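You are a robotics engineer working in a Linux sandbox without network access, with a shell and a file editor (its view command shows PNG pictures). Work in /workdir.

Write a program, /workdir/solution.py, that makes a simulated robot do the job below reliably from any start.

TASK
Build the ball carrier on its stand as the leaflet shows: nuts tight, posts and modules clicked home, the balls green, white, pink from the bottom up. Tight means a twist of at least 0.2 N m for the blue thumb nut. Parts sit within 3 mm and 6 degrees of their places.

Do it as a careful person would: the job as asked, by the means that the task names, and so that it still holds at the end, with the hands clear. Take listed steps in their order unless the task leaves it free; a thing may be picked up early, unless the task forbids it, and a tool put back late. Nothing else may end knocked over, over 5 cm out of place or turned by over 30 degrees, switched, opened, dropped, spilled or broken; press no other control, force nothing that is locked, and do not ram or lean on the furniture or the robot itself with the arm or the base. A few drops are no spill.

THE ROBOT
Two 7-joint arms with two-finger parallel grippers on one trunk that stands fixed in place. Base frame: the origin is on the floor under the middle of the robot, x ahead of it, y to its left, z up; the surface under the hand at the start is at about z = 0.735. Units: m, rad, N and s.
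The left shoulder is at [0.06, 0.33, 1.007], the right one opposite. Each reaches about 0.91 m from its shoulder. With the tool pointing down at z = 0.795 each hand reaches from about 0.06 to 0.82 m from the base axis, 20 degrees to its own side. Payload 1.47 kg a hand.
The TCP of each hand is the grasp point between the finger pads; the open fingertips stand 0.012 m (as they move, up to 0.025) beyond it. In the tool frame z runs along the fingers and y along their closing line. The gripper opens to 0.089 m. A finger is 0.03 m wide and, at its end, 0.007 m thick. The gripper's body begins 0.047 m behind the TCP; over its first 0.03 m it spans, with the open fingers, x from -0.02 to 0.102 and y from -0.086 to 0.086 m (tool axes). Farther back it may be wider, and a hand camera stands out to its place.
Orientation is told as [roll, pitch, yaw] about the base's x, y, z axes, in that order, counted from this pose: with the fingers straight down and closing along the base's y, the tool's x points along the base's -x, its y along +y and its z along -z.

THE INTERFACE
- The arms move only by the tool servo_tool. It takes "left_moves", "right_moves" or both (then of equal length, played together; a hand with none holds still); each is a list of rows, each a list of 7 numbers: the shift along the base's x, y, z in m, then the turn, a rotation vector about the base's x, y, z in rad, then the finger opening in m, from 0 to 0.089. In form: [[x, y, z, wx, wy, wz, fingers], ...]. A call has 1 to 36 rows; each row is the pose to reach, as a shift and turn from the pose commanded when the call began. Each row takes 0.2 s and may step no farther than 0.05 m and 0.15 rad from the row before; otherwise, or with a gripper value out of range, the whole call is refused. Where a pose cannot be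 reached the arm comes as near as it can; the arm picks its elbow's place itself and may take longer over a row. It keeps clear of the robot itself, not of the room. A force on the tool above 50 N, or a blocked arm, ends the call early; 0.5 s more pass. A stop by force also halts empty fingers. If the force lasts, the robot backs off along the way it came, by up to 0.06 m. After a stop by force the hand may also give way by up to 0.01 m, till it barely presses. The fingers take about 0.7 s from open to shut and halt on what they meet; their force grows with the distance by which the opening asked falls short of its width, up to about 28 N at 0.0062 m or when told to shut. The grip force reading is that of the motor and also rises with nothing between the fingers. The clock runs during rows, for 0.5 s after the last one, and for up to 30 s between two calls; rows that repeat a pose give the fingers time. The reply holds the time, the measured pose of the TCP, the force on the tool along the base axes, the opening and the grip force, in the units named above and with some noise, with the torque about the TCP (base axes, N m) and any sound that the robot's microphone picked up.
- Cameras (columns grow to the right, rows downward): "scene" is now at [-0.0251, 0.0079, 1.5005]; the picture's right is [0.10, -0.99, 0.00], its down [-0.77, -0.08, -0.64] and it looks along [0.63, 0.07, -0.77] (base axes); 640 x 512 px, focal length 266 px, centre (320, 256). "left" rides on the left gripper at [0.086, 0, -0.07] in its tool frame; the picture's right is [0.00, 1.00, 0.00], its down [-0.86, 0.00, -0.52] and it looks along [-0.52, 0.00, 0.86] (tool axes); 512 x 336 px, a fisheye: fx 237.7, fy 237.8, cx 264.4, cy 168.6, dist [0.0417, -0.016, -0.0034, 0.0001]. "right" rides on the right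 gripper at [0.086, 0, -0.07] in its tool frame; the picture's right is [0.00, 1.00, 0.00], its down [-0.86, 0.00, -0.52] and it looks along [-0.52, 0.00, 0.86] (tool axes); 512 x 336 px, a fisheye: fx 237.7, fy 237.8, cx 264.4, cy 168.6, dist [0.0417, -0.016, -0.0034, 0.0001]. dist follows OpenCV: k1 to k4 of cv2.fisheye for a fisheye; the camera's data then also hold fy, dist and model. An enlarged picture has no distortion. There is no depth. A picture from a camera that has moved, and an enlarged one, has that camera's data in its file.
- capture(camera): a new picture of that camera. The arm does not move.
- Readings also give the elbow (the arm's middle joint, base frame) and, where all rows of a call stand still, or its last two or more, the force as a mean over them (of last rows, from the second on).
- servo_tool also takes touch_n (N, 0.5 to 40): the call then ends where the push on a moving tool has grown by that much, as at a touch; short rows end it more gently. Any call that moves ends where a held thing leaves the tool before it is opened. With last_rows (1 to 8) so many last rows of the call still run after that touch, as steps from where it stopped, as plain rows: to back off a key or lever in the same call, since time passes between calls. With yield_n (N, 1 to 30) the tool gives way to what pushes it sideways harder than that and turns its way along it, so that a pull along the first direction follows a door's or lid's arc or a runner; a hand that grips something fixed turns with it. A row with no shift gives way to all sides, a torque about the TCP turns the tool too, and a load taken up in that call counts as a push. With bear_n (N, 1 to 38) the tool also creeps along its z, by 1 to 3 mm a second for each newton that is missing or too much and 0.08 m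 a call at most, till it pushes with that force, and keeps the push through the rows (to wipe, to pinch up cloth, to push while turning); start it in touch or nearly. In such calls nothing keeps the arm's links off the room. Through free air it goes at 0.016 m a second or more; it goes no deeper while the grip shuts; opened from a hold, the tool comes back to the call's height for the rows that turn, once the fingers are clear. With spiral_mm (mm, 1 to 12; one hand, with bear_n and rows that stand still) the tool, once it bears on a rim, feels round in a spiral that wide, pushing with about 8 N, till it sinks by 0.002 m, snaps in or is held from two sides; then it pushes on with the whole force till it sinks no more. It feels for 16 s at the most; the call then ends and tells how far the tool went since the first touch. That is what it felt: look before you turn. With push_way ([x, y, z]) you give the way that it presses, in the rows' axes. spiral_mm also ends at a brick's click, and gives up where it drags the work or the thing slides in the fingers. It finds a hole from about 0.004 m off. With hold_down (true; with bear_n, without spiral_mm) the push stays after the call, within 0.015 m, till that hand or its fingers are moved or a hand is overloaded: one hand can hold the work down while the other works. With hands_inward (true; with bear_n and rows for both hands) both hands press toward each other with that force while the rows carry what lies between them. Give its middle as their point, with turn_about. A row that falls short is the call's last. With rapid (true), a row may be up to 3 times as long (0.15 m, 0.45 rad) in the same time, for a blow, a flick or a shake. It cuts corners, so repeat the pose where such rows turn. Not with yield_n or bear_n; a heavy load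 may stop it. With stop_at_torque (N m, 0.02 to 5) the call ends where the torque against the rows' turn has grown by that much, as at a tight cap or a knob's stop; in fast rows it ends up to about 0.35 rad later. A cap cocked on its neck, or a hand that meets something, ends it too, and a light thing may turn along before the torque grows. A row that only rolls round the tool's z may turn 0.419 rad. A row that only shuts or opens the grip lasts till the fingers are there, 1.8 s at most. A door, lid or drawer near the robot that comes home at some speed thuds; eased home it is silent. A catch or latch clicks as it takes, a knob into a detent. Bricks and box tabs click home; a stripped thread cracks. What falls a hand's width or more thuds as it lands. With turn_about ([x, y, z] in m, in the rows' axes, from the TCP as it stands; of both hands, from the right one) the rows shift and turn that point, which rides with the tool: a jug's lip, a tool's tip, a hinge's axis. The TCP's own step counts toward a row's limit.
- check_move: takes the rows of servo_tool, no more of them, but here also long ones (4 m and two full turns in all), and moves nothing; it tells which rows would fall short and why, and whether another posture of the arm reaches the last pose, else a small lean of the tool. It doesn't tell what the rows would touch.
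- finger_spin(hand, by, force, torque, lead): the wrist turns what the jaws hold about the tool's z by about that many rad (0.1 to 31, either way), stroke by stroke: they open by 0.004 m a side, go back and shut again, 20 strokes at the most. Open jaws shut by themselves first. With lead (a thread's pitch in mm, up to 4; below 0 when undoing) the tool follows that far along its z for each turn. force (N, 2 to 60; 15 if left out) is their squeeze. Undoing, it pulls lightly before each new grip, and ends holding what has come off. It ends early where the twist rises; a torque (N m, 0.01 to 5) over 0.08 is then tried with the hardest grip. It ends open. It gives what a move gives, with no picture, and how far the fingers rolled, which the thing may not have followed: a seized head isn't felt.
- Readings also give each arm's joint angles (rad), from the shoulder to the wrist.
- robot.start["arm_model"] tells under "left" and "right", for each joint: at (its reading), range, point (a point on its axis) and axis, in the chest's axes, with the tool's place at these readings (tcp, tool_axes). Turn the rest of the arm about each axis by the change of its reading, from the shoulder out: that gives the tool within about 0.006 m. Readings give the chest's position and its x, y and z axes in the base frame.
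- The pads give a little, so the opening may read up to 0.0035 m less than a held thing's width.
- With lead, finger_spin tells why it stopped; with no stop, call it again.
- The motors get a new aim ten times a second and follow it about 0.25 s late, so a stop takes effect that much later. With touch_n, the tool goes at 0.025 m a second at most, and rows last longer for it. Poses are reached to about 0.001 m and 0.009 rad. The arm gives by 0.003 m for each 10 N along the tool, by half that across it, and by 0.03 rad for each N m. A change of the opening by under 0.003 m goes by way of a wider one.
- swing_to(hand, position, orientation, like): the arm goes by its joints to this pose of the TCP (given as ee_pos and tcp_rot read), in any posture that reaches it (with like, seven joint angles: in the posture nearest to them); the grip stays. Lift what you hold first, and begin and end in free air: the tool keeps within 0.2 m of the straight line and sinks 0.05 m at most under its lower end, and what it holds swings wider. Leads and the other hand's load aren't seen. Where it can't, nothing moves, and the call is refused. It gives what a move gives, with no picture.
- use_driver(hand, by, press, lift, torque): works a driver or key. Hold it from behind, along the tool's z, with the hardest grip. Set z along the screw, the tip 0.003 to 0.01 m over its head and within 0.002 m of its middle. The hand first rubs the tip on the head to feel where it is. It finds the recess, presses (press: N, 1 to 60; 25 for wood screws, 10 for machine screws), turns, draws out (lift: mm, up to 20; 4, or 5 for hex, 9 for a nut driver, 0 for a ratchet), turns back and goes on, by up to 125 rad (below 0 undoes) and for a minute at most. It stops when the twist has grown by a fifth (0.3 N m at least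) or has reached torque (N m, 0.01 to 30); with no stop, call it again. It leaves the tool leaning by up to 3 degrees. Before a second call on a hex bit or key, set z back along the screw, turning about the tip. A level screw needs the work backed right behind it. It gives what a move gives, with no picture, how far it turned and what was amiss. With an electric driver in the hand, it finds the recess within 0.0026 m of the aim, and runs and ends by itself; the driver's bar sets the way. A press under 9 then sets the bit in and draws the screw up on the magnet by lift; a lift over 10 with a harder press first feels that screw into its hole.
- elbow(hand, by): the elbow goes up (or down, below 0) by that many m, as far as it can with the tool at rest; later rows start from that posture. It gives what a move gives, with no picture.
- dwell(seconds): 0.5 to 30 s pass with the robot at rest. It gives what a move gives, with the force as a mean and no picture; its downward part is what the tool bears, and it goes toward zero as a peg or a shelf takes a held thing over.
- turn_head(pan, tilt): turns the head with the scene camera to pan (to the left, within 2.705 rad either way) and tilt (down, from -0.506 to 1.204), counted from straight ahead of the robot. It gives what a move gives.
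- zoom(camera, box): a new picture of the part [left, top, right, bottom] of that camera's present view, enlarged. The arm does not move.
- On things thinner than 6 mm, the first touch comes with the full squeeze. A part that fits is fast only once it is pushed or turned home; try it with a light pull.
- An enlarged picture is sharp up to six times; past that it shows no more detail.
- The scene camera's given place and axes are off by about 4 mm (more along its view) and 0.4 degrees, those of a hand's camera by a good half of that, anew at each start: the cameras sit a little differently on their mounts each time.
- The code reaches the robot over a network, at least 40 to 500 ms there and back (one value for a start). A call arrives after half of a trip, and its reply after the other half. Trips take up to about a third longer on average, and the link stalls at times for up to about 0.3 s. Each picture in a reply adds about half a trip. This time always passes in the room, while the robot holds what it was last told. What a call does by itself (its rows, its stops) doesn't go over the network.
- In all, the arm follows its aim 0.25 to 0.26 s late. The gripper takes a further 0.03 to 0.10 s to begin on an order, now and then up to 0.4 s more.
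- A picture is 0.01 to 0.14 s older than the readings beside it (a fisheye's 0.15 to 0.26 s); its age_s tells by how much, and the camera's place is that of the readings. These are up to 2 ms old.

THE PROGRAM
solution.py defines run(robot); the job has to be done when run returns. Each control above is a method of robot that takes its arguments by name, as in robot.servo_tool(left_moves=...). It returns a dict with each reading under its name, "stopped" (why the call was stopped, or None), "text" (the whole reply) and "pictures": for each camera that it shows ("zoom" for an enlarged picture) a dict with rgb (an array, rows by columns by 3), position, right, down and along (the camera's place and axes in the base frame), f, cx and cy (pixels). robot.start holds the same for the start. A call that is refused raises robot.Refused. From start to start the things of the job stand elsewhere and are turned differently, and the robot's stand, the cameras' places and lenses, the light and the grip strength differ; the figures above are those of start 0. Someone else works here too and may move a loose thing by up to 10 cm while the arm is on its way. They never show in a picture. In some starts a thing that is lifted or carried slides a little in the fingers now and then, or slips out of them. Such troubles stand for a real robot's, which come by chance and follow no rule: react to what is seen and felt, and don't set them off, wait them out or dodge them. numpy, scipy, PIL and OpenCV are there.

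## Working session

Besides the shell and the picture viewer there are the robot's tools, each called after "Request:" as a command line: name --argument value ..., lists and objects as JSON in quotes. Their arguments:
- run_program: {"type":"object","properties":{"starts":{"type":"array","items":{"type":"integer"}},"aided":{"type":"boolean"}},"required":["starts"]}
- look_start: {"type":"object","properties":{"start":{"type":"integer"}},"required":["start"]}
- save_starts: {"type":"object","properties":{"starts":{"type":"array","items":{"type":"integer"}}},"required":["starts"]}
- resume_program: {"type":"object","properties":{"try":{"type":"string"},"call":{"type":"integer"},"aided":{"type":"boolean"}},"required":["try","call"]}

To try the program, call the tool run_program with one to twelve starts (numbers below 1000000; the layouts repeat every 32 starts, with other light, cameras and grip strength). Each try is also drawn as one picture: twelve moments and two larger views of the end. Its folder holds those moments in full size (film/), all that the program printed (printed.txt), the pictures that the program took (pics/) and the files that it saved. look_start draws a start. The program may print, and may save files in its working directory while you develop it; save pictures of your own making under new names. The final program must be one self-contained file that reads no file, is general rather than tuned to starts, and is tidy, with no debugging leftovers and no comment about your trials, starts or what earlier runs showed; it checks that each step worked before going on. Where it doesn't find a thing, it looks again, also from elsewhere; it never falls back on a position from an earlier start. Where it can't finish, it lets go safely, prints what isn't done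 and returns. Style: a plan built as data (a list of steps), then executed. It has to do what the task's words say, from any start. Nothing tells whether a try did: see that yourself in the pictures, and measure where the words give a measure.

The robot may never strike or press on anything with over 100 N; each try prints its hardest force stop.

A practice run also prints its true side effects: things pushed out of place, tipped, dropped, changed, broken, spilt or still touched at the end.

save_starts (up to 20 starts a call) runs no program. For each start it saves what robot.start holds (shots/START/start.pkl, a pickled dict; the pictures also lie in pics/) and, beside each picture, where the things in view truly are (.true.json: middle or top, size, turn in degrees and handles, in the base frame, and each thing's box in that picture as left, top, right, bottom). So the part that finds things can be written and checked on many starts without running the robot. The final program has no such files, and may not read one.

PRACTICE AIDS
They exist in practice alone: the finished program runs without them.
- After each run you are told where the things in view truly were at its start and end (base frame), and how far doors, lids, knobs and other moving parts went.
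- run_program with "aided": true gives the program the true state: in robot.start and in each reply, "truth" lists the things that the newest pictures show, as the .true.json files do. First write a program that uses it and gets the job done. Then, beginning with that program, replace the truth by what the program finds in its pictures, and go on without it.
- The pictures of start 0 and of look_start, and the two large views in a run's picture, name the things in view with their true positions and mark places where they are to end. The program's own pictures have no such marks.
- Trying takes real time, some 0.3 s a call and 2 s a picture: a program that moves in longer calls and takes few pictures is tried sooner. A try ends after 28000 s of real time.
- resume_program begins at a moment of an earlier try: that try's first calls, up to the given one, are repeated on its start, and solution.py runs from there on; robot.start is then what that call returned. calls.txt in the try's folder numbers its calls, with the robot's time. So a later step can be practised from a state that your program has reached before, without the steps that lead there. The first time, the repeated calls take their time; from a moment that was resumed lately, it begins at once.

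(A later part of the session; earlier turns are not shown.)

```bash
cd /workdir && cat src/30_vision.py src/35_search.py
```

```text
# ------------------------------------------------------------------ vision

# Warmth (log red/blue) and greenness of each colour, counted from the bench top's own,
# and the range of its brightness as a multiple of the bench top's.
COLOURS = {
    "yellow": (1.30, 0.42, 0.3, 9), "orange": (1.35, 0.02, 0.3, 9), "red": (1.10, -0.40, 0.2, 9),
    "purple": (0.30, -0.43, 0.1, 0.85), "pink": (0.41, -0.31, 0.55, 9),
    "green": (0.25, 0.44, 0.2, 9), "teal": (-0.28, 0.28, 0.15, 9), "blue": (-0.60, -0.03, 0.15, 9),
    "wood": (0.70, 0.06, 0.3, 9), "brass": (0.62, 0.13, 0.3, 9), "cream": (0.26, 0.025, 0.55, 9),
    "white": (0.18, 0.0, 0.6, 9), "pale": (0.19, 0.06, 0.5, 9), "grey": (0.12, 0.05, 0.5, 9),
}
GREEN_WEIGHT = 1.5


class View:
    """A picture, with its camera's pose (right, down, along) corrected for the mount's error."""

    def __init__(self, picture, mount=None, bench=None):
        self.picture = picture
        axes = np.column_stack([picture["right"], picture["down"], picture["along"]])
        self.given = pose(picture["position"], rotation=Rotation.from_matrix(axes).as_matrix())
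        self.remount(np.eye(4) if mount is None else mount)
        self.rgb = cv2.GaussianBlur(picture["rgb"].astype(np.float32), (0, 0), 0.7) + 8
        self.bench = self.bench_colour() if bench is None else bench
        self.fields = {}
        self.jaws = []

    def remount(self, mount):
        self.frame = self.given @ mount
        self.eye = self.frame[:3, 3]

    def bench_colour(self):
        """The colour of the bench top, which is the bluish part of a wide picture."""
        pixels = self.rgb[::4, ::4].reshape(-1, 3)
        pixels = pixels[pixels.mean(1) > 0.55 * np.percentile(pixels.mean(1), 80)]
        blueness = pixels[:, 2] / pixels[:, 0]
        low, high = np.percentile(blueness, [72, 92])
        return np.median(pixels[(blueness >= low) & (blueness <= high)], axis=0)

    def project(self, points):
        """Pixel coordinates of points in the base frame."""
        picture = self.picture
        local = (points - self.eye) @ self.frame[:3, :3]
        scale = 1 / np.maximum(local[..., 2], 1e-6)
        if picture.get("model") == "fisheye":
            off = np.maximum(length(local[..., :2]), 1e-9)
            angle = np.arctan2(off, local[..., 2])
            scale = angle * np.polyval([*picture["dist"][::-1], 1], angle ** 2) / off
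        focal = [picture["f"], picture.get("fy", picture["f"])]
        return local[..., :2] * scale[..., None] * focal + [picture["cx"], picture["cy"]]

    def shows(self, points, border=2):
        pixels = self.project(points)
        size = np.array(self.rgb.shape[1::-1])
        return np.all((pixels > border) & (pixels < size - border), axis=-1)

    def covered(self, points, others):
        """Which of the points, all at one height, fall on other things that are not far below them."""
        mask = np.zeros(self.rgb.shape[:2], np.uint8)
        for shape, frame in others:
            for solid in shape.solids:
                skin = apply(frame, solid_skin(solid, max(solid.half) / 3))
                if not solid.bore and skin[:, 2].max() > points[..., 2].min() - 0.012 and self.shows(skin).any():
                    cv2.fillConvexPoly(mask, cv2.convexHull(self.project(skin).astype(np.int32)), 1)
        return cv2.remap(mask, self.project(points).astype(np.float32), None, cv2.INTER_NEAREST) > 0

    @cached_property
    def bench_top(self):
        """A mask of the bench top, with all that lies on it."""
        _, labels, stats, _ = cv2.connectedComponentsWithStats((self.field("bench", 3) > 0.7).astype(np.uint8))
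        large = 1 + np.flatnonzero(stats[1:, cv2.CC_STAT_AREA] > 0.01 * labels.size)
        mask = np.zeros(labels.shape, np.uint8)
        if len(large):
            cv2.fillConvexPoly(mask, cv2.convexHull(cv2.findNonZero(np.isin(labels, large).astype(np.uint8))), 1)
        return cv2.dilate(mask, np.ones((9, 9)))

    def over_bench(self, points):
        return cv2.remap(self.bench_top, self.project(points).astype(np.float32), None, cv2.INTER_NEAREST) > 0

    def pixel_size(self, point):
        return length(point - self.eye) / self.picture["f"]

    def field(self, colour, blur=0):
        """How much each pixel looks like the colour, from 0 to 1."""
        if (colour, blur) not in self.fields:
            self.fields[colour, blur] = (cv2.GaussianBlur(self.field(colour), (0, 0), blur) if blur
                                         else likeness(self.rgb / self.bench, colour))
        return self.fields[colour, blur]

    def sample(self, colours, points, blur=0):
        """The fields' values at the points, whose first axis goes with the colours."""
        pixels = (self.project(points) - 0.5).astype(np.float32).reshape(len(points), -1, 2)
        values = np.zeros(pixels.shape[:2], np.float32)
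        for colour in set(colours):
            rows = colours == colour
            values[rows] = cv2.remap(self.field(colour, blur), pixels[rows], None,
                                     cv2.INTER_LINEAR, borderMode=cv2.BORDER_REPLICATE)
        return values.reshape(points.shape[:-1])


def likeness(relative, colour):
    if colour.startswith("not "):
        return 1 - likeness(relative, colour[4:])
    bright = relative.mean(-1)
    red, green, blue = np.moveaxis(np.log(relative), -1, 0)
    warm, greenish = red - blue, GREEN_WEIGHT * (green - (red + blue) / 2)
    if colour == "bench":
        return ((np.hypot(warm, greenish) < 0.11) & (bright > 0.5)).astype(np.float32)
    if colour == "dark":
        return (np.clip((0.85 - bright) / 0.55, 0, 1)
                * np.clip((0.55 - np.hypot(warm, greenish)) / 0.2, 0, 1)).astype(np.float32)
    a, b, darkest, brightest = COLOURS[colour]
    b *= GREEN_WEIGHT
    strength = np.hypot(a, b)
    along = (warm * a + greenish * b) / strength
    aside = (warm * b - greenish * a) / (0.3 * np.maximum(along, strength) + 0.03)
    result = np.clip(along / strength, 0, 1) * np.exp(-aside ** 4)
    result *= np.clip((1.45 * strength + 0.15 - along) / 0.1, 0, 1)
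    result *= np.clip((bright - darkest) / 0.1, 0, 1) * np.clip((brightest - bright) / 0.2, 0, 1)
    return result.astype(np.float32)


def outline(view, shape, frame, others=()):
    """Points, outward normals and colours of the edges of a shape that a view should show."""
    cores, tangents, first, second, rounding, colours, marks = shape.edges
    cores = apply(frame, cores)
    tangents, first, second = (v @ frame[:3, :3].T for v in (tangents, first, second))
    rays = unit(cores - view.eye)
    normals = unit(np.cross(tangents, rays))
    normals *= np.sign(dot(normals, np.where(marks[:, None], second, first + second)))[:, None]
    points = cores + rounding[:, None] * normals
    keep = np.where(marks, dot(first, rays) < -0.2, dot(first, rays) * dot(second, rays) < 0)
    keep &= view.shows(points, 5)
    points, normals, rays, colours, marks = (v[keep] for v in (points, normals, rays, colours, marks))
    beside = points + np.where(marks[:, None], -1.5 * rays, 0.8 * normals) * MM
    keep = shape.struck(frame, beside, -rays) < 0
    behind = shape.struck(frame, beside, rays)
    keep &= marks | (behind < 0) | (shape.solid_colours[behind] != colours)
    for other, other_frame in [*others, *view.jaws]:
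        keep[keep] = other.struck(other_frame, (beside - 2 * MM * rays)[keep], -rays[keep]) < 0
    return points[keep], normals[keep], colours[keep]


def edge_offsets(view, points, normals, colours, reach):
    """How far along each normal the colour ends in the picture, and how clearly."""
    step = max(0.7 * view.pixel_size(points.mean(0)), 0.1 * MM)
    count = int(reach / step) + 2
    gap = max(2, int(round(0.35 * MM / step)))
    offsets = np.arange(-count - gap, count + gap + 1) * step
    values = view.sample(colours, points[:, None] + offsets[:, None] * normals[:, None])
    drops = sum(values[:, gap - k:-gap - k] - np.roll(values, -k, 1)[:, gap:-gap]
                for k in range(1, gap + 1)) / gap
    offsets = offsets[gap:-gap]
    best = np.argmax(drops * (1 - 0.4 * (offsets / offsets[-1]) ** 2), axis=1)
    inner = np.clip(best, 1, len(offsets) - 2)
    before, peak, after = (drops[np.arange(len(points)), inner + k] for k in (-1, 0, 1))
    shift = np.clip((before - after) / np.minimum(2 * (before - 2 * peak + after), -1e-6), -1, 1)
    return offsets[inner] + shift * step, np.clip((peak - 0.06) / 0.12, 0, 1) * (best == inner)


def robust_step(jacobian, offsets, weights, scale, spread_of, away):
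    """Least squares that ignores outliers, with each unknown held to its prior by spread_of."""
    prior = np.diag((0.3 * MM / np.asarray(spread_of)) ** 2)
    step = np.zeros(len(prior))
    for widen in (3, 2, 1.4, 1, 1):
        trust = weights * np.clip(1 - ((offsets - jacobian @ step) / (scale * widen)) ** 2, 0, 1) ** 2
        step = np.linalg.solve(jacobian.T @ (trust[:, None] * jacobian) + prior,
                               jacobian.T @ (trust * offsets) - prior @ away)
    return step


LYING = (1, 1, 1e-5, 1e-5, 1e-5, 1)      # how freely a fit may shift and turn a thing


def fit(views, shape, start, freedom=LYING, others=(), reaches=(3, 2, 1.2, 1.2), axes=np.eye(3)):
    """Refine a pose against the views' edges. Gives it with the share of edges that agree.

    freedom holds the spread allowed along and about the given axes.
    """
    frame, away = start, np.zeros(6)
    for reach in reaches:
        rows, offsets, weights, tolerance = [], [], [], 0.5 * MM
        for view in views:
            points, normals, colours = outline(view, shape, frame, others)
            if len(points):
                found, clear = edge_offsets(view, points, normals, colours, reach * MM)
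                rows.append(np.hstack([normals @ axes, np.cross(points - frame[:3, 3], normals) @ axes]))
                offsets.append(found)
                weights.append(clear)
                tolerance = max(tolerance, view.pixel_size(frame[:3, 3]))
        if sum(map(len, rows)) < 12:
            return start, 0.0
        rows, offsets, weights = map(np.concatenate, (rows, offsets, weights))
        step = robust_step(rows, offsets, weights, max(reach * MM / 2, tolerance), freedom, away)
        frame, away = moved(frame, axes @ step[:3], axes @ step[3:]), away + step
    return frame, float(np.mean(weights * (np.abs(offsets - rows @ step) < tolerance)))


def match(view, shape, guess, shift, yaws=(0.0,), others=(), grain=None):
    """Try a shape at shifts and yaws round a guess; gives the best pose and its score."""
    grain = grain or max(shift / 9, 1.3 * view.pixel_size(guess[:3, 3]))
    blur = round(0.6 * grain / view.pixel_size(guess[:3, 3]) * 2) / 2
    line = np.arange(-np.ceil(shift / grain), np.ceil(shift / grain) + 1) * grain
    shifts = np.stack(np.meshgrid(line, line, [0.0]), -1).reshape(-1, 3)
    best = guess, 0.0
    for yaw in yaws:
        frame = moved(guess, rotation_vector=UP * yaw)
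        points, normals, colours = outline(view, shape, frame, others)
        if len(points) < 12:
            continue
        few = slice(None, None, len(points) // 160 + 1)
        points, normals, colours = points[few, None] + shifts, normals[few, None], colours[few]
        drops = (view.sample(colours, points - grain * normals, blur)
                 - view.sample(colours, points + grain * normals, blur))
        scores = np.clip(drops, -0.2, 0.5).mean(0) * 2
        if scores.max() > best[1]:
            best = moved(frame, shifts[scores.argmax()]), float(scores.max())
    return best


def calibrate(views, shape, start, others=()):
    """The error of a camera's mount, from views of one level thing from several sides."""
    mount, frame, away = np.eye(4), start, np.zeros(9)
    spread_of = [1, 1, 1] + [5 * MM] * 3 + [0.01] * 3
    own = [fit([view], shape, match(view, shape, start, 9 * MM, np.radians([-2, 0, 2]), others)[0],
               (1, 1, 3 * MM, 1e-5, 1e-5, 1), others)[0] for view in views]
    for stage in range(5):
        rows, offsets, weights = [], [], []
        for view, own_frame in zip(views, own):
            seen_at = own_frame if stage == 0 else frame
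            points, normals, colours = outline(view, shape, seen_at, others)
            found, clear = edge_offsets(view, points, normals, colours, 1.2 * MM)
            modelled = apply(frame @ inverse(seen_at), points)
            axes = view.frame[:3, :3]
            rows.append(np.hstack([normals[:, :2], np.cross(points - frame[:3, 3], normals)[:, 2:],
                                   -normals @ axes, -np.cross(points - view.eye, normals) @ axes]))
            offsets.append(found + dot(points - modelled, normals))
            weights.append(clear)
        rows, offsets, weights = map(np.concatenate, (rows, offsets, weights))
        step = robust_step(rows, offsets, weights, (6 if stage == 0 else 0.6) * MM, spread_of, away)
        frame, away = moved(frame, [*step[:2], 0], UP * step[2]), away + step
        mount = mount @ pose(step[3:6], rotation=turn(step[6:]))
        for view in views:
            view.remount(mount)
    return mount, frame, float(np.mean(weights * (np.abs(offsets - rows @ step) < 0.5 * MM)))
def stitched(left, right):
    """One picture from two overlapping enlargements of the same view."""
    offset = left["cx"] - right["cx"]
    height, width = left["rgb"].shape[:2]
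    rgb = cv2.warpAffine(right["rgb"].astype(np.float32), np.float32([[1, 0, offset], [0, 1, 0]]),
                         (int(width + offset), height), flags=cv2.INTER_CUBIC)
    overlap = slice(int(offset) + 2, width)
    rgb *= left["rgb"][:, overlap].mean() / rgb[:, overlap].mean()
    seam = int(width + offset) // 2
    rgb[:, :seam] = left["rgb"][:, :seam]
    return dict(left, rgb=np.clip(rgb, 0, 255))


def level_grid(centre, half_spans, grain):
    xs, ys = (np.arange(-int(half / grain), int(half / grain) + 1) * grain for half in half_spans)
    return centre + np.stack(np.meshgrid(xs, ys, [0.0], indexing="ij"), -1)[:, :, 0]


def stencils(view, shape, frame, grain):
    """For each colour, where a shape shows it and where it should end, on the level of its middle."""
    patch = level_grid(apply(frame, shape.middle), [1.3 * shape.radius + 4 * grain] * 2, grain)
    rays = unit(patch - view.eye).reshape(-1, 3)
    struck = shape.struck(frame, np.broadcast_to(view.eye, rays.shape), rays).reshape(patch.shape[:2])
    insides = {colour: (struck >= 0) & (shape.solid_colours[struck] == colour)
               for colour in set(shape.solid_colours) if colour and not colour.startswith("not ")}
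    rims = {colour: (cv2.dilate(inside.astype(np.uint8), np.ones((7, 7))) > 0) & (struck < 0)
            for colour, inside in insides.items()}
    inner, outer = (max(1, sum(mask.sum() for mask in masks.values())) for masks in (insides, rims))
    return {colour: (insides[colour] / inner - 0.8 * rims[colour] / outer).astype(np.float32)
            for colour in insides}


def search(view, name, centre, half_spans, others=(), count=5, bounded=True):
    """The likeliest poses of a thing lying in an area, best first, each with a score from 0 to 1.

    A bounded search leaves out what lies beyond the bench top's edges.
    """
    shape, folds = SHAPES[name], FOLDS.get(name, 0)
    grain = float(np.clip(shape.radius / 14, 2 * MM, 8 * MM))
    centre = np.array([*centre[:2], TABLE_Z])
    grid = level_grid(centre + UP * shape.middle[2], half_spans, grain)
    open_to_view = view.shows(grid) & ~view.covered(grid, others)
    if bounded:
        open_to_view &= view.over_bench(grid - UP * shape.middle[2])
    pitch = np.pi / (8 if shape.radius < 0.06 else 20)
    yaws = np.arange(0, 2 * np.pi / folds, pitch) if folds else [0.0]
    fields, scores = {}, []
    for yaw in yaws:
        total = 0
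        for colour, stencil in stencils(view, shape, pose(centre, yaw), grain).items():
            if colour not in fields:
                fields[colour] = view.sample(np.full(len(grid), colour), grid, 1) * open_to_view
            total = total + cv2.filter2D(fields[colour], -1, stencil, borderType=cv2.BORDER_CONSTANT)
        scores.append(total)
    best_yaw, scores = np.argmax(scores, 0), np.max(scores, 0)
    peaks = np.argwhere((scores >= cv2.dilate(scores, np.ones((11, 11)))) & (scores > 0.12))
    found = []
    for cell in sorted(map(tuple, peaks), key=lambda cell: -scores[cell])[:count]:
        tries = []
        for yaw in yaws[best_yaw[cell]] + np.array([0, np.pi] if folds == 1 else [0]):
            guess = pose(grid[cell] - turn(UP * yaw) @ shape.middle, yaw)
            tries.append(locate(view, LOOKS.get(name, name), guess, 4 * grain, pitch, others))
        frame, share = max(tries, key=lambda tried: tried[1])
        found.append((frame, float(np.sqrt(share * scores[cell]))))
    return sorted(found, key=lambda one: -one[1])


def locate(view, name, guess, shift, angle, others=(), freedom=LYING):
    """The pose of a thing that lies within that shift and angle of a guess, and how well it fits."""
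    shape = SHAPES[name]
    yaws = angle * spread(1, 1, 5) if name in FOLDS else [0]
    guess = match(view, shape, guess, shift, yaws, others)[0]
    reach = max(view.pixel_size(guess[:3, 3]) / MM, 0.8)
    return fit([view], shape, guess, freedom, others, np.array([3.5, 2.2, 1.5, 1.5]) * reach)
```

```bash
cd /workdir && cat src/40_arm.py src/50_world.py
```

```text
# -------------------------------------------------------------------- arms

POINTING_DOWN = np.diag([-1.0, 1.0, -1.0])
CAMERA = pose([0.086, 0.0, -0.07], rotation=np.array(
    [[0.0, -0.8557, -0.5174], [1.0, 0.0, 0.0], [0.0, -0.5174, 0.8557]]))
OPEN = 0.089
FINGER_HALF = 15                            # half a finger's width, mm
UPPER_ARM, FOREARM, FOREARM_RADIUS = 0.2977, 0.3512, 0.06
WRIST_BACK, WRIST_ASIDE = 0.247, 0.076      # the wrist's pivot, from the TCP
FOREARM_KINK = 0.2225                       # between the forearm and its rolling axis


def tip_reach(opening):
    """How far the fingertips stand beyond the TCP."""
    return float(np.interp(opening, [0.0, 0.014, 0.034, 0.054, 0.07, 0.089],
                           [0.0245, 0.0252, 0.0248, 0.0223, 0.0188, 0.0125]))


@lru_cache(maxsize=None)
def jaws_shape(opening_mm):
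    """The two fingers with their knuckles, in the tool's frame."""
    jaw, tip = opening_mm / 2, tip_reach(opening_mm * MM) / MM
    knuckle = 54 + 0.72 * jaw
    return Shape([block("", (0, side * (jaw + thick / 2), tip - (near + far) / 2), (2 * FINGER_HALF, thick, far - near))
                  for thick, near, far in ((7.5, 0, 4), (10.5, 4, 8), (13, 8, 42)) for side in BOTH]
                 + [block("", (0, side * (jaw + knuckle) / 2, (tip - 128) / 2), (18, knuckle - jaw, tip + 52))
                    for side in BOTH])


PALM = Shape([block("", (0, 0, -62.5), (40, 104, 29), 4)])
HAND_BODY = Shape(PALM.solids + [block("", (-9, 0, -116), (92, 104, 78), 8), rod("", (0, 0, -222), 88, 134),
                                 block("", (92, 0, -81), (28, 28, 28)), block("", (65, 0, -108), (70, 26, 46))])


@lru_cache(maxsize=None)
def hand_shape(opening_mm):
    """The whole gripper with its camera and the wrist."""
    return Shape(jaws_shape(opening_mm).solids + HAND_BODY.solids)


def tool_axes(yaw, lean=(0, 0, 0)):
    """The axes of a tool that points down at this yaw and is then leant by a rotation vector."""
    return turn(lean) @ turn(UP * yaw) @ POINTING_DOWN


def yaw_and_lean(tool):
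    axis = np.cross(-UP, tool[:3, 2])
    lean = unit(axis) * np.arctan2(length(axis), -tool[2, 2])
    return yaw_of(turn(-lean) @ tool[:3, :3] @ POINTING_DOWN), lean


def backed(tool, distance):
    """The tool drawn back along its own axis."""
    return moved(tool, -distance * tool[:3, 2])


def glide(start, end, step=0.04, angle=0.12):
    """Poses on the straight, shortest way from start (left out) to end."""
    shift, twist = end[:3, 3] - start[:3, 3], turn_between(start, end)
    count = int(max(length(shift) / step, length(twist) / angle)) + 1
    return [moved(start, shift * k / count, twist * k / count) for k in range(1, count + 1)]


@dataclass
class Posture:
    elbow: np.ndarray
    wrist: np.ndarray
    slack: float        # how much farther the arm could stretch
    bend: float         # between forearm and tool; the wrist is singular at 0
    roll: float         # of the last joint; it ends just short of 0 and of a full turn

    def workable(self, slack=0.006, roll=0.2):
        return (self.slack > slack and self.slack < 0.47 and 0.22 < self.bend < 2.4
                and roll < self.roll < 2 * np.pi - roll)


class Arm:
    """One arm with its gripper and camera."""

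    def __init__(self, link, side):
        self.link, self.side = link, side
        self.sign = 1 if side == "left" else -1
        self.shoulder = np.array([0.06, self.sign * 0.33, 1.007])
        self.aim = self.tool
        self.opening, self.parked = OPEN, False
        self.mount = np.eye(4)
        self.bench = View(link.robot.start["pictures"][side]).bench
        self.lens = link.robot.start["pictures"][side]

    def reading(self, name):
        return np.array(self.link.readings[f"{self.side}_{name}"])

    @property
    def tool(self):
        axes = Rotation.from_euler("xyz", self.reading("tcp_rot")).as_matrix() @ POINTING_DOWN
        return pose(self.reading("ee_pos"), rotation=axes)

    @property
    def width(self):
        return float(self.reading("gripper_width"))

    def bearing(self, point):
        return np.arctan2(*(point - self.shoulder)[1::-1])

    def posture(self, tool):
        """How the arm stands, elbow up, with the tool at that pose."""
        axis = tool[:3, 2]
        forearm = unit(self.shoulder - tool[:3, 3]) * [1, 1, 0]
        for _ in range(4):
            aside = unit(forearm - axis * (forearm @ axis))
            wrist = tool[:3, 3] - WRIST_BACK * axis + WRIST_ASIDE * aside
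            span = length(self.shoulder - wrist)
            inward = (self.shoulder - wrist) / span
            upward = unit(UP - inward * inward[2])
            rise = np.arccos(np.clip((span ** 2 + FOREARM ** 2 - UPPER_ARM ** 2) / (2 * span * FOREARM), -1, 1))
            forearm = inward * np.cos(rise + FOREARM_KINK) + upward * np.sin(rise + FOREARM_KINK)
        elbow = wrist + FOREARM * (inward * np.cos(rise) + upward * np.sin(rise))
        bend = np.arccos(np.clip(-forearm @ axis, -1, 1))
        if np.cross(forearm, axis) @ np.cross(inward, upward) > 0:
            bend = -bend
        roll = np.arctan2(aside @ tool[:3, 1], aside @ tool[:3, 0]) % (2 * np.pi)
        return Posture(elbow, wrist, UPPER_ARM + FOREARM - span, bend, roll)

    def sweep(self, start, end, roll=None):
        """Poses from start (left out) to end that turn the wrist the way its end stops allow."""
        (yaw0, lean0), (yaw1, lean1) = yaw_and_lean(start), yaw_and_lean(end)
        roll = self.posture(start).roll if roll is None else roll
        expected = (self.posture(end).roll - roll + self.bearing(end[:3, 3]) - self.bearing(start[:3, 3]))
        twist = expected + wrap(yaw1 - yaw0 - expected)
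        shift = end[:3, 3] - start[:3, 3]
        count = int(max(length(shift) / 0.035, (abs(twist) + length(lean1 - lean0)) / 0.13)) + 1
        return [pose(start[:3, 3] + shift * t, rotation=tool_axes(yaw0 + twist * t, lean0 + (lean1 - lean0) * t))
                for t in np.arange(1, count + 1) / count]

    @property
    def roll(self):
        return np.pi + self.sign * self.reading("joint angles")[6]

    @property
    def twisted(self):
        """Whether the elbow has wandered far to the side."""
        return abs(self.reading("joint angles")[2]) > 1.0

    def follow(self, poses, still=0, **options):
        """Lead the tool through the poses. Gives None, or why it stopped short."""
        poses = list(poses) + [poses[-1]] * still
        while poses:
            rows, line = [], [self.aim]
            for target in poses[:36]:
                twist = turn_between(self.aim, target)
                if rows and length(twist) > 2.9:
                    break
                rows.append([*map(float, target[:3, 3] - self.aim[:3, 3]), *map(float, twist), self.opening])
                line.append(target)
            reply = self.link.call("servo_tool", **{f"{self.side}_moves": rows}, **options)
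            trouble = reply["stopped"] or ("out of reach" if "out of reach" in reply["text"] else None)
            self.aim = self.tool if trouble or "bear_n" in options else line[-1]
            if "lies on the row's line" in reply["text"]:
                self.aim = min((at for start, end in zip(line, line[1:]) for at in [start, *glide(start, end, 0.5 * MM)]),
                               key=lambda at: length(at[:3, 3] - self.aim[:3, 3]))
            if trouble:
                return trouble
            poses = poses[len(rows):]
        return None

    def slide(self, target, step=0.03, still=0, **options):
        return self.follow(glide(self.aim, target, step), still, **options)

    def swing(self, tool):
        """Go by the joints to a pose in free air, with the elbow up. Tells whether that worked."""
        posture = self.posture(tool)
        like = [-self.sign * self.bearing(posture.wrist), 0, 0, 1.7, 0, 1.4, self.sign * (posture.roll - np.pi)]
        angles = Rotation.from_matrix(tool[:3, :3] @ POINTING_DOWN).as_euler("xyz")
        try:
            self.link.call("swing_to", hand=self.side, position=tool[:3, 3].tolist(),
                           orientation=angles.tolist(), like=[float(angle) for angle in like])
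        except self.link.robot.Refused as refusal:
            log("refused", refusal)
            return False
        there = length(self.tool[:3, 3] - tool[:3, 3]) < 2.5 * MM and length(turn_between(self.tool, tool)) < 0.015
        self.aim = tool if there else self.tool
        return there

    def set_fingers(self, opening, rows=1):
        self.opening = float(np.clip(opening, 0.0, OPEN))
        return self.follow([self.aim] * rows)

    def look(self, points, border=8):
        """An enlarged view of the points through this arm's camera."""
        camera = self.tool @ CAMERA
        lens = dict(self.lens, position=camera[:3, 3], right=camera[:3, 0], down=camera[:3, 1], along=camera[:3, 2])
        pixels = View(lens, bench=self.bench).project(points)
        view = View(self.link.zoom(self.side, pixels, border, self.lens), self.mount, self.bench)
        view.jaws = [(jaws_shape(round(self.width / MM)), self.tool), (PALM, self.tool)]
        return view


class Link:
    """The robot's controls, with the newest readings and sounds."""

    def __init__(self, robot):
        self.robot = robot
        self.readings = robot.start
        self.sounds = []

    def call(self, control, **arguments):
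        reply = getattr(self.robot, control)(**arguments)
        if "left_ee_pos" in reply:
            self.readings = reply
        for line in reply["text"].splitlines():
            if line.startswith("heard:"):
                self.sounds += re.findall("snap|pop|thud|crack", line)
        return reply

    def zoom(self, camera, pixels, border, lens):
        """An enlarged picture of the box round these pixels."""
        size = np.array(lens["rgb"].shape[1::-1])
        middle = np.clip((pixels.min(0) + pixels.max(0)) / 2, 24, size - 24)
        half = np.maximum((pixels.max(0) - pixels.min(0)) / 2 + border, 40)
        box = [*np.maximum(middle - half, 0), *np.minimum(middle + half, size)]
        return self.call("zoom", camera=camera, box=[int(v) for v in box])["pictures"]["zoom"]
# ------------------------------------------------------- world and planning

LOOK_BACK = 0.07        # how far before a grasp the hand stops to look
LIFT = 0.03             # how far a part goes straight up before it travels
LET_GO = 0.007          # how much the jaws open to leave a part
MARGIN = 0.018          # what a travelling hand keeps from everything
CRUISE_Z = 0.8          # nothing travels lower
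CHEAP = 0.1             # costs that differ by less count as the same


class Trouble(Exception):
    """A move went wrong; it can be tried again after a fresh look round."""


@dataclass(eq=False)
class Thing:
    name: str
    frame: np.ndarray
    state: str = "loose"        # or "fixed", "held", "lost", "built"

    @property
    def shape(self):
        return SHAPES[self.name]

    @property
    def middle(self):
        return apply(self.frame, self.shape.middle)

    @property
    def skin(self):
        return apply(self.frame, self.shape.skin)


class World:
    """What is known to stand on the bench."""

    def __init__(self):
        self.things = []

    def named(self, name, state=None):
        return [thing for thing in self.things if thing.name == name and state in (None, thing.state)]

    def one(self, name):
        return self.named(name)[0]

    def standing(self, *left_out):
        return [thing for thing in self.things if thing.state not in ("held", "lost") and thing not in left_out]

    def others(self, *left_out):
        return [(thing.shape, thing.frame) for thing in self.standing(*left_out)]

    def cloud(self, *left_out):
        return np.vstack([np.zeros((0, 3))] + [thing.skin for thing in self.standing(*left_out)])


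@dataclass
class Grasp:
    tool: np.ndarray        # in the part's frame
    width: float
    kind: tuple             # grasps of one kind differ only by a symmetry of the part
    lean: float             # of the part in the hand, degrees
    cost: float
    reach: float            # how far the fingers go in from where they could first meet the part


@lru_cache(maxsize=None)
def grasps_of(name):
    """All the ways to take a part, cheapest first."""
    result = []
    for rank, grip in enumerate(GRIPS[name]):
        for yaw, roll, lean in product(grip.yaws, grip.rolls, (0, -10, 10, -20, 20, -30, 30, -42, 42)):
            axes = tool_axes(np.radians(yaw)) @ turn(np.radians([roll, 0, 0])) @ turn(np.radians([0, lean, 0]))
            slope, steep = abs(axes[2, 0]), -axes[2, 2]
            too_low = grip.floor - (grip.middle[2] - grip.depth * steep - FINGER_HALF * slope)
            aside = np.clip(too_low / max(slope, 1e-6), 0, 9) * (slope > 1e-6)
            depth = grip.depth - max(0, too_low - aside * slope) / steep
            shift = axes @ [aside * np.sign(axes[2, 0]), 0, depth - tip_reach(grip.width * MM) / MM]
            kind = (rank, yaw % (360 // FOLDS[name]) if name in FOLDS else 0, lean)
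            result.append(Grasp(pose((grip.middle + shift) * MM, rotation=axes), grip.width * MM,
                                () if name.endswith("ball") else kind, lean,
                                0.4 * rank + (lean / 16) ** 2 + (roll / 22) ** 2,
                                (depth + FINGER_HALF * slope - grip.middle[2]) * MM + SHAPES[name].high[2]))
    return sorted(result, key=lambda grasp: grasp.cost)


def lowest(shape, frame):
    """How high above the bench a shape begins."""
    return apply(frame, shape.hull)[:, 2].min() - TABLE_Z


def clearance(arm, tool, opening, cloud, load=None, enough=0.02):
    """How far the hand, the forearm and a load (its shape and pose in the hand) keep from a cloud."""
    gap = hand_shape(round(opening / MM)).gap(tool, cloud, min(enough, lowest(HAND_BODY, tool)))
    if load:
        gap = load[0].gap(tool @ load[1], cloud, gap) if gap > 0 else gap
    posture = arm.posture(tool)
    tall = cloud[cloud[:, 2] > posture.wrist[2] - 0.09] - posture.wrist
    forearm = unit(posture.elbow - posture.wrist)
    beside = tall - np.clip(tall @ forearm, 0, FOREARM)[:, None] * forearm
    return min(gap, length(beside).min(initial=1) - FOREARM_RADIUS)


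def around(cloud, point):
    """The part of a cloud that a hand working at the point could meet."""
    return cloud[length(cloud[:, :2] - point[:2]) < 0.15 + 1.5 * (cloud[:, 2] - TABLE_Z)]


def strain(arm, tools):
    """A cost for how near the arm comes to its limits at these poses; infinite beyond them."""
    postures = [arm.posture(tool) for tool in tools]
    if not all(posture.workable() for posture in postures):
        return np.inf
    return max(max(0, 1 - posture.slack / 0.035) ** 2 * 3 + max(0, abs(posture.roll - np.pi) - 2.3) * 2
               + max(0, 0.45 - posture.bend) * 5 for posture in postures)


def crowding(gap):
    return (max(0, 6 * MM - gap) / (2.5 * MM)) ** 2


def blindness(tool, point, cloud):
    """A cost for what stands in the hand camera's line of sight to a point."""
    line = apply(tool, CAMERA[:3, 3]) - point
    tall = cloud[cloud[:, 2] > point[2] + 0.04] - point
    beside = tall - np.clip(tall @ line / (line @ line), 0, 1)[:, None] * line
    return 1 - length(beside).min(initial=0.012) / 0.012


def pick_cost(arm, thing, grasp, cloud):
    """The cost of taking a thing in that way, and the opening with which to come down on it."""
    tool = thing.frame @ grasp.tool
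    lifted = moved(tool, UP * LIFT)
    cost = strain(arm, [tool, backed(tool, LOOK_BACK), lifted])
    if cost == np.inf or hand_shape(round(grasp.width / MM) + 5).gap(tool, thing.skin, MM) < 0:
        return np.inf, None
    if any(thing.shape.gap(moved(thing.frame, UP * rise), cloud, MM) < 0 for rise in (0.015, LIFT)):
        return np.inf, None
    cost += blindness(backed(tool, LOOK_BACK), thing.frame[:3, 3], cloud)
    best = np.inf, None
    for spare in (14 * MM, 8 * MM):
        opening = grasp.width + spare
        if clearance(arm, tool, opening, cloud, enough=2 * MM) > 1.2 * MM:
            gap = min(clearance(arm, at, opening, cloud, enough=6 * MM)
                      for at in (backed(tool, 5 * MM), backed(tool, 0.03), backed(tool, LOOK_BACK), lifted))
            if gap > 1.5 * MM:
                best = min(best, (cost + crowding(min(gap, spare / 2)), opening))
            if gap >= 6 * MM:
                break
    return best


def place_cost(arm, grasp, berth, cloud):
    """The cost of bringing a part, held in that way, down to a berth."""
    tool = berth.frame @ grasp.tool
    hover = moved(tool, UP * berth.hover)
    if berth.spun and grasp.lean:
        return np.inf
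    cost = strain(arm, [tool, hover, backed(tool, LOOK_BACK)])
    opening = grasp.width + LET_GO
    if cost == np.inf or clearance(arm, tool, opening, cloud, enough=MM) < 0.5 * MM:
        return np.inf
    poses = [moved(tool, UP * 5 * MM), hover, backed(tool, 0.025), backed(tool, LOOK_BACK)]
    poses += [moved(poses[0], rotation_vector=UP * yaw) for yaw in np.arange(1, 8 * berth.spun) * np.pi / 4]
    gap = min(clearance(arm, at, opening, cloud, enough=6 * MM) for at in poses)
    return cost + crowding(gap) + 2.5 * blindness(hover, berth.frame[:3, 3], cloud) if gap > MM else np.inf


@dataclass
class Berth:
    """Where a part is let go, and from how far above it comes down."""
    frame: np.ndarray
    hover: float = 0.03
    spun: bool = False


@dataclass
class Move:
    arm: Arm
    thing: Thing
    pick: Grasp
    opening: float
    place: Grasp
    cost: float


def best_move(arms, thing, berth, cloud, bound=np.inf):
    """The cheapest way for one hand to take a thing and, if a berth is given, bring it there."""
    best, places = None, {}
    round_thing = around(cloud, thing.middle)
    for pick, arm in product(grasps_of(thing.name), arms):
        if pick.cost + places.get((arm, pick.kind), [0])[0] >= bound - CHEAP:
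            continue
        cost, opening = pick_cost(arm, thing, pick, round_thing)
        if pick.cost + cost < bound:
            if (arm, pick.kind) not in places:
                places[arm, pick.kind] = best_place(arm, thing.name, pick.kind, berth, cloud) if berth else (0, None)
            total = pick.cost + cost + places[arm, pick.kind][0]
            if total < bound:
                best, bound = Move(arm, thing, pick, opening, places[arm, pick.kind][1], total), total
    return best


def best_place(arm, name, kind, berth, cloud):
    best, cloud = (np.inf, None), around(cloud, berth.frame[:3, 3])
    for grasp in grasps_of(name):
        if grasp.kind == kind and grasp.cost < best[0] - CHEAP:
            best = min(best, (grasp.cost + place_cost(arm, grasp, berth, cloud), grasp), key=lambda one: one[0])
    return best


def raised(arm, tool, height):
    """The tool lifted to at least that height, and drawn in as far as the arm's reach asks for."""
    tool = moved(tool, UP * max(0, height - tool[2, 3]))
    inward = unit((arm.shoulder - tool[:3, 3]) * [1, 1, 0])
    for _ in range(30):
        if arm.posture(tool).slack > 0.005:
            break
        tool = moved(tool, 0.01 * inward)
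    return tool


def route(arm, start, goal, roll, opening, cloud, load=None):
    """Poses that lead up from start, across and down to goal as low as is safe, or None."""
    ends = [clearance(arm, end, opening, cloud, load, MARGIN) for end in (start, goal)]
    best, least = None, 0.6 * MARGIN
    hanging = max(end[2, 3] - TABLE_Z - lowest(load[0], end @ load[1]) for end in (start, goal)) if load else 0
    for height in np.arange(max(min(start[2, 3], goal[2, 3]), CRUISE_Z + max(hanging, 0.025)), 1.3, 0.035):
        first, last = raised(arm, start, height), raised(arm, goal, height)
        legs = [glide(start, first, 0.02), arm.sweep(first, last, roll), glide(last, goal, 0.02)]
        spare = np.inf
        for leg, allowance in ((1, 0), (0, MARGIN - ends[0]), (2, MARGIN - ends[1])):
            for tool in legs[leg]:
                if spare < least or not arm.posture(tool).workable(0, -1):
                    spare = -np.inf
                    break
                spare = min(spare, clearance(arm, tool, opening, cloud, load, MARGIN) + allowance)
        if spare > least:
            best, least = legs[0] + [first] + legs[1] + [last] + legs[2], spare
        if least > 0.9 * MARGIN:
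            break
    return best
```

```bash
cd /workdir && cat src/60_plan.py src/70_eyes.py
```

```text
# -------------------------------------------------------------------- plan

@dataclass(frozen=True)
class Step:
    """One part of the leaflet; measures are in mm."""
    part: str
    base: str           # the thing that it is aimed at
    place: tuple        # in the base's frame
    joint: str          # "rest", "click", "thread" or "fall"
    entry: float        # how far above its place it first meets the carrier
    release: float = 0  # how far above its place it is let go

    def target(self, world):
        """The part's final pose, whether or not its base is in place yet."""
        base = world.one(self.base)
        frame = base.frame if base.state in ("fixed", "built") else PLAN[turn_of(self.base)].target(world)
        return frame @ pose(np.multiply(self.place, MM))

    def berth(self, world):
        return Berth(moved(self.target(world), UP * self.release * MM),
                     (self.entry - self.release + 14) * MM, self.joint == "thread")


PLAN = [
    Step("chassis", "stand", (0, 0, 22), "rest", 9),
    *[Step("wheelset", "chassis", (x, 0, -11.5), "fall", 11, 5) for x in AXLES_X],
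    Step("deck", "chassis", (0, 0, 24), "rest", 22),
    *[Step("nut", "deck", (x, 0, 10), "thread", 11.6) for x in STUDS_X],
    Step("headlamp", "deck", (-116, 0, 10), "click", 6),
    Step("motor", "deck", (110, 0, 10), "click", 6),
    Step("battery", "deck", (38, 0, 10), "click", 6),
    Step("receiver", "deck", (38, 0, 34), "click", 6),
    *[Step("post", "deck", (RACK_X + x, y, 10), "click", 9.5) for x, y in SQUARE],
    Step("teal frame", "deck", (RACK_X, 0, 80), "fall", 105, 45),
    Step("purple frame", "deck", (RACK_X, 0, 162), "rest", 23),
    Step("green ball", "deck", (RACK_X, 0, 10), "fall", 160, 149),
    Step("white ball", "deck", (RACK_X, 0, 62), "fall", 108, 97),
    Step("pink ball", "deck", (RACK_X, 0, 114), "fall", 56, 45),
    Step("cross", "deck", (RACK_X, 0, 172), "rest", 13),
]


def turn_of(name):
    """The index of the last step that takes a part of that name."""
    return max(index for index, step in enumerate(PLAN) if step.part == name)
# ------------------------------------------------------------------ looking

WORK_AREA = np.array([[0.24, -0.5], [0.92, 0.66]])
FIXTURES = ("post holder", "ball tray", "wheel tray")
SWING_Z = 1.1                                # the tool is above all things, even if it dips
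SURE = 0.55                                  # a search's score that leaves no doubt
PROPPED = (1, 1, 6 * MM, 0.04, 0.04, 1)      # the freedom of a thing that may lie on a tray


class Mover:
    """Takes the hands from place to place, one at a time and clear of all that is known."""

    def __init__(self, link, world):
        self.link, self.world = link, world
        self.arms = [Arm(link, side) for side in ("left", "right")]

    def travel(self, arm, goal, load=None):
        for other in self.arms:
            if other is not arm:
                self.park(other)
        if load is None and (arm.parked or arm.twisted):
            self.swing(arm, raised(arm, goal, SWING_Z))
        arm.parked = False
        self.lead(arm, goal, load)

    def lead(self, arm, goal, load=None):
        path = route(arm, arm.aim, goal, arm.roll, max(arm.opening, arm.width), self.world.cloud(), load)
        if path is None:
            raise Trouble("no clear way for the hand")
        stop = arm.follow(path, still=1)
        if stop and (stop != "out of reach" or length(arm.tool[:3, 3] - goal[:3, 3]) > 0.01):
            raise Trouble(stop)

    def swing(self, arm, goal):
        """Take an empty hand up above all things, and there into a fresh posture."""
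        if arm.aim[2, 3] < SWING_Z - 0.01:
            top = raised(arm, arm.aim, SWING_Z)
            arm.follow(route(arm, arm.aim, top, arm.roll, arm.width, self.world.cloud())
                       or glide(arm.aim, backed(arm.aim, LOOK_BACK)) + glide(backed(arm.aim, LOOK_BACK), top))
        return arm.tool[2, 3] > SWING_Z - 0.02 and arm.swing(goal)

    def park(self, arm):
        """Take an arm out of the way and out of the head's view."""
        goal = pose([0.27, arm.sign * 0.54, SWING_Z], rotation=tool_axes(arm.sign * 2.6))
        if not arm.parked and not self.swing(arm, goal):
            self.lead(arm, goal)
        arm.parked = True

    def vantage(self, arms, point, distance, yaws=np.arange(0, 360, 30)):
        """A hand and its pose for a steep look at the point; the yaws count from the arm's bearing."""
        best, cloud = (np.inf, None, None), around(self.world.cloud(), point)
        ray = np.array([-0.375, 0, 0.927])
        for lean, yaw, arm in product((0, 20, -20, 40, -40), yaws, arms):
            axes = tool_axes(arm.bearing(point) + np.radians(yaw)) @ turn([0, np.radians(lean), 0])
            tool = pose(point - axes @ (CAMERA[:3, 3] + distance * ray), rotation=axes)
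            cost = (lean / 25) ** 2 + 10 * (1 + (axes @ ray)[2]) + strain(arm, [tool]) + 0.3 * arm.parked
            if cost < best[0] and clearance(arm, tool, OPEN, cloud) > MARGIN:
                best = cost, arm, tool
        return best[1:]


class Lookout:
    """Keeps the world up to date by the head's camera and the hands'."""

    def __init__(self, link, world, mover):
        self.link, self.world, self.mover = link, world, mover
        self.mount = np.eye(4)
        self.lens = self.view = None

    def overview(self):
        """The whole work area from the head, with the arms out of the way."""
        for arm in self.mover.arms:
            self.mover.park(arm)
        if self.lens is None:
            self.link.call("turn_head", pan=0.08, tilt=0.9)
            self.lens = self.link.call("capture", camera="scene")["pictures"]["scene"]
        corners = View(self.lens).project(np.array([[x, y, TABLE_Z] for x, y in product(*WORK_AREA.T)]))
        (left, top), (right, bottom) = corners.min(0).astype(int), corners.max(0).astype(int)
        width = int(0.56 * (right - left))
        top = (top + bottom) // 2 - int(0.45 * width)
        tiles = [self.link.call("zoom", camera="scene", box=[int(x), int(top), int(x + width), int(top + 0.8 * width)])
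                 for x in (left, right - width)]
        self.view = View(stitched(*(tile["pictures"]["zoom"] for tile in tiles)), self.mount)
        return self.view

    def peek(self, arms, point, distance, radius, **options):
        """A hand's view of a patch of the bench, or None if no hand gets there."""
        arm, tool = self.mover.vantage(arms, point, distance, **options)
        if arm is None:
            return None
        arm.opening = OPEN
        self.mover.travel(arm, tool)
        return arm.look(point + radius * np.array([[1, 0, 0], [-1, 0, 0], [0, 1, 0], [0, -1, 0]]))

    def spot(self, view, name, centre, half_spans, least=SURE, itself=None):
        """The pose of a thing of that name in a view, at a place that no other is known to fill."""
        known = self.world.standing(itself)
        for frame, score in search(view, name, centre, half_spans, self.world.others(itself)):
            body = apply(frame, SHAPES[name].skin[::5])
            if score > least and all(other.shape.gap(other.frame, body, MM) > -6 * MM and (
                    other.name != name or length(other.frame[:3, 3] - frame[:3, 3]) > 0.02) for other in known):
                return frame
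        return None

    def seek(self, name, itself=None, least=SURE):
        """The pose of a thing: looked for from the head, then by the hands all over the work area."""
        centre, half_spans = WORK_AREA.mean(0), np.ptp(WORK_AREA, axis=0) / 2
        frame = self.spot(self.view, name, centre, half_spans, least, itself)
        if frame is not None:
            return frame
        patches = [np.array([x, y, TABLE_Z]) for x in (0.72, 0.42) for y in (-0.27, 0.05, 0.4)]
        hint = self.spot(self.view, name, centre, half_spans, 0.35, itself)
        for patch in patches if hint is None else [hint[:3, 3], *patches]:
            view = self.peek(self.mover.arms, patch, 0.36, 0.22)
            frame = view and self.spot(view, name, patch, (0.22, 0.22), SURE, itself)
            if frame is not None:
                return frame
        raise Trouble(f"the {name} is nowhere to be seen")

    def survey(self):
        """Find the fixtures and all the parts, and set the cameras right. Tells that it is through."""
        world, view = self.world, self.overview()
        world.things.clear()
        world.things.append(Thing("stand", self.seek("stand"), "fixed"))
        for aside in (0.01, 0.8):
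            guess = pose(world.one("stand").frame[:3, 3] + [0.145, aside, 0])
            frame = locate(view, "leaflet", guess, 0.09, 0.15)[0]
            world.things.append(Thing("leaflet", locate(view, "leaflet", frame, 0.02, 0.04)[0], "fixed"))
        for name in FIXTURES:
            world.things.append(Thing(name, self.seek(name, least=0.47), "fixed"))
        world.things += [Thing("post", world.one("post holder").frame @ pose([x * MM, 0, 0.015])) for x in HOLDER_X]
        unseen = [step.part for step in PLAN if step.part != "post"] + ["gear"]
        for name in sorted(unseen, key=lambda name: name == "white ball"):
            frame = self.spot(view, name, WORK_AREA.mean(0), np.ptp(WORK_AREA, axis=0) / 2)
            if frame is not None:
                world.things.append(Thing(name, frame, "fixed" if name == "gear" else "loose"))
                unseen.remove(name)
        if "deck" in unseen:
            world.things.append(Thing("deck", self.seek("deck")))
            unseen.remove("deck")
        for arm in self.mover.arms[::-1]:
            self.calibrate_hand(arm)
        self.calibrate_head()
        for name in unseen:
            if name != "gear":
                world.things.append(Thing(name, self.seek(name)))
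        return True

    def calibrate_hand(self, arm):
        """Measure how a hand's camera sits, by looking at both ends of the deck from two sides."""
        deck = self.world.one("deck")
        for _ in range(3):
            views = [self.peek([arm], apply(deck.frame, [x, 0, 0.01]), 0.19, 0.085, yaws=yaws)
                     for x, yaws in ((-0.06, (90, 60)), (0.06, (90, 60)), (0.06, (270, 240)), (-0.06, (270, 240)))]
            views = [view for view in views if view]
            if len(views) > 2:
                others = self.world.others(deck)
                start = locate(views[0], "deck", deck.frame, 0.025, 0.05, others)[0]
                mount, frame, share = calibrate(views, deck.shape, start, others)
                log("calibrated", arm.side, len(views), share, mount[:3, 3] / MM, np.degrees(turn_between(np.eye(4), mount)), frame)
                if share > 0.6:
                    arm.mount = mount
                    return
            self.refresh()
        raise Trouble("a hand's camera could not be set right")

    def calibrate_head(self):
        """Correct the head's camera, and all that it found, by what the hands see of the fixtures."""
        eye, axes = self.view.eye, self.view.frame[:3, :3]
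        rows, offsets, measured = [], [], {}
        for thing in map(self.world.one, ("wheel tray", "stand", "post holder")):
            view = self.peek(self.mover.arms, thing.middle, 0.2 if thing.name == "stand" else 0.3, thing.shape.radius + 0.02)
            frame, share = locate(view, thing.name, thing.frame, 0.025, 0.04, self.world.others(thing)) if view else (None, 0)
            log("fixture", thing.name, share, frame, thing.frame)
            if share > 0.4:
                measured[thing] = frame
                for end in (thing.shape.low, thing.shape.high):
                    seen, true = apply(thing.frame, end), apply(frame, end)
                    for normal in np.linalg.svd([seen - eye])[2][1:]:
                        rows.append(np.hstack([normal @ axes, np.cross(seen - eye, normal) @ axes]))
                        offsets.append((true - seen) @ normal)
        if self.world.one("stand") not in measured:
            raise Trouble("the stand could not be measured")
        step = robust_step(np.array(rows), np.array(offsets), 0.1, 0.03, [4 * MM] * 3 + [0.007] * 3, np.zeros(6))
        change = self.view.frame @ pose(step[:3], rotation=turn(step[3:])) @ inverse(self.view.frame)
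        self.mount = self.mount @ pose(step[:3], rotation=turn(step[3:]))
        self.view.remount(self.mount)
        for thing in self.world.things:
            ray = apply(change, thing.middle) - self.view.eye
            shift = self.view.eye + ray * (thing.middle[2] - self.view.eye[2]) / ray[2] - thing.middle
            thing.frame = measured.get(thing, moved(thing.frame, shift, UP * yaw_of(change)))
        for post, x in zip(self.world.named("post"), HOLDER_X):
            post.frame = self.world.one("post holder").frame @ pose([x * MM, 0, 0.015])

    def refresh(self):
        """Check from the head that the loose parts lie where they were; look for those that do not."""
        view = self.overview()
        for thing in self.world.things:
            if thing.state == "loose" and thing.name != "post" or thing.name == "gear":
                share = locate(view, thing.name, thing.frame, 5 * MM, 0.04, self.world.others(thing))[1]
                if share < 0.45:
                    frame = self.spot(view, thing.name, thing.middle, (0.16, 0.16), SURE, thing)
                    log("doubt", thing.name, share, thing.frame, frame)
                    thing.frame = thing.frame if frame is None else frame
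        for thing in self.world.things:
            if thing.state == "lost":
                thing.frame, thing.state = self.seek(thing.name, thing), "loose"
                log("found", thing.name, thing.frame)

    def inspect(self, arm, thing):
        """Measure a loose thing from close by. Tells whether it is there."""
        view = arm.look(apply(thing.frame, thing.shape.hull), 22)
        others = self.world.others(thing)
        if thing.name == "post":
            frame, share = locate(view, "post", thing.frame, 4 * MM, 0, others, (1, 1, MM, 0.02, 0.02, 1e-5))
        else:
            found = search(view, thing.name, thing.middle, (thing.shape.radius + 0.02,) * 2, others, 2, False)
            frame, share = found[0] if found else (thing.frame, 0)
            if any(tray.shape.gap(tray.frame, apply(frame, thing.shape.skin), MM) < MM
                   for tray in map(self.world.one, FIXTURES)):
                frame, share = fit([view], thing.shape, frame, PROPPED if thing.name in FOLDS else PROPPED[:3] + (1e-5,) * 3, others)
        log("inspect", thing.name, share, frame, thing.frame)
        if share > 0.45:
            off = yaw_of(frame) - yaw_of(thing.frame)
            same = off - wrap(off, 2 * np.pi / FOLDS[thing.name]) if thing.name in FOLDS else off
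            thing.frame = frame @ pose(yaw=-same)
        return share > 0.45
```

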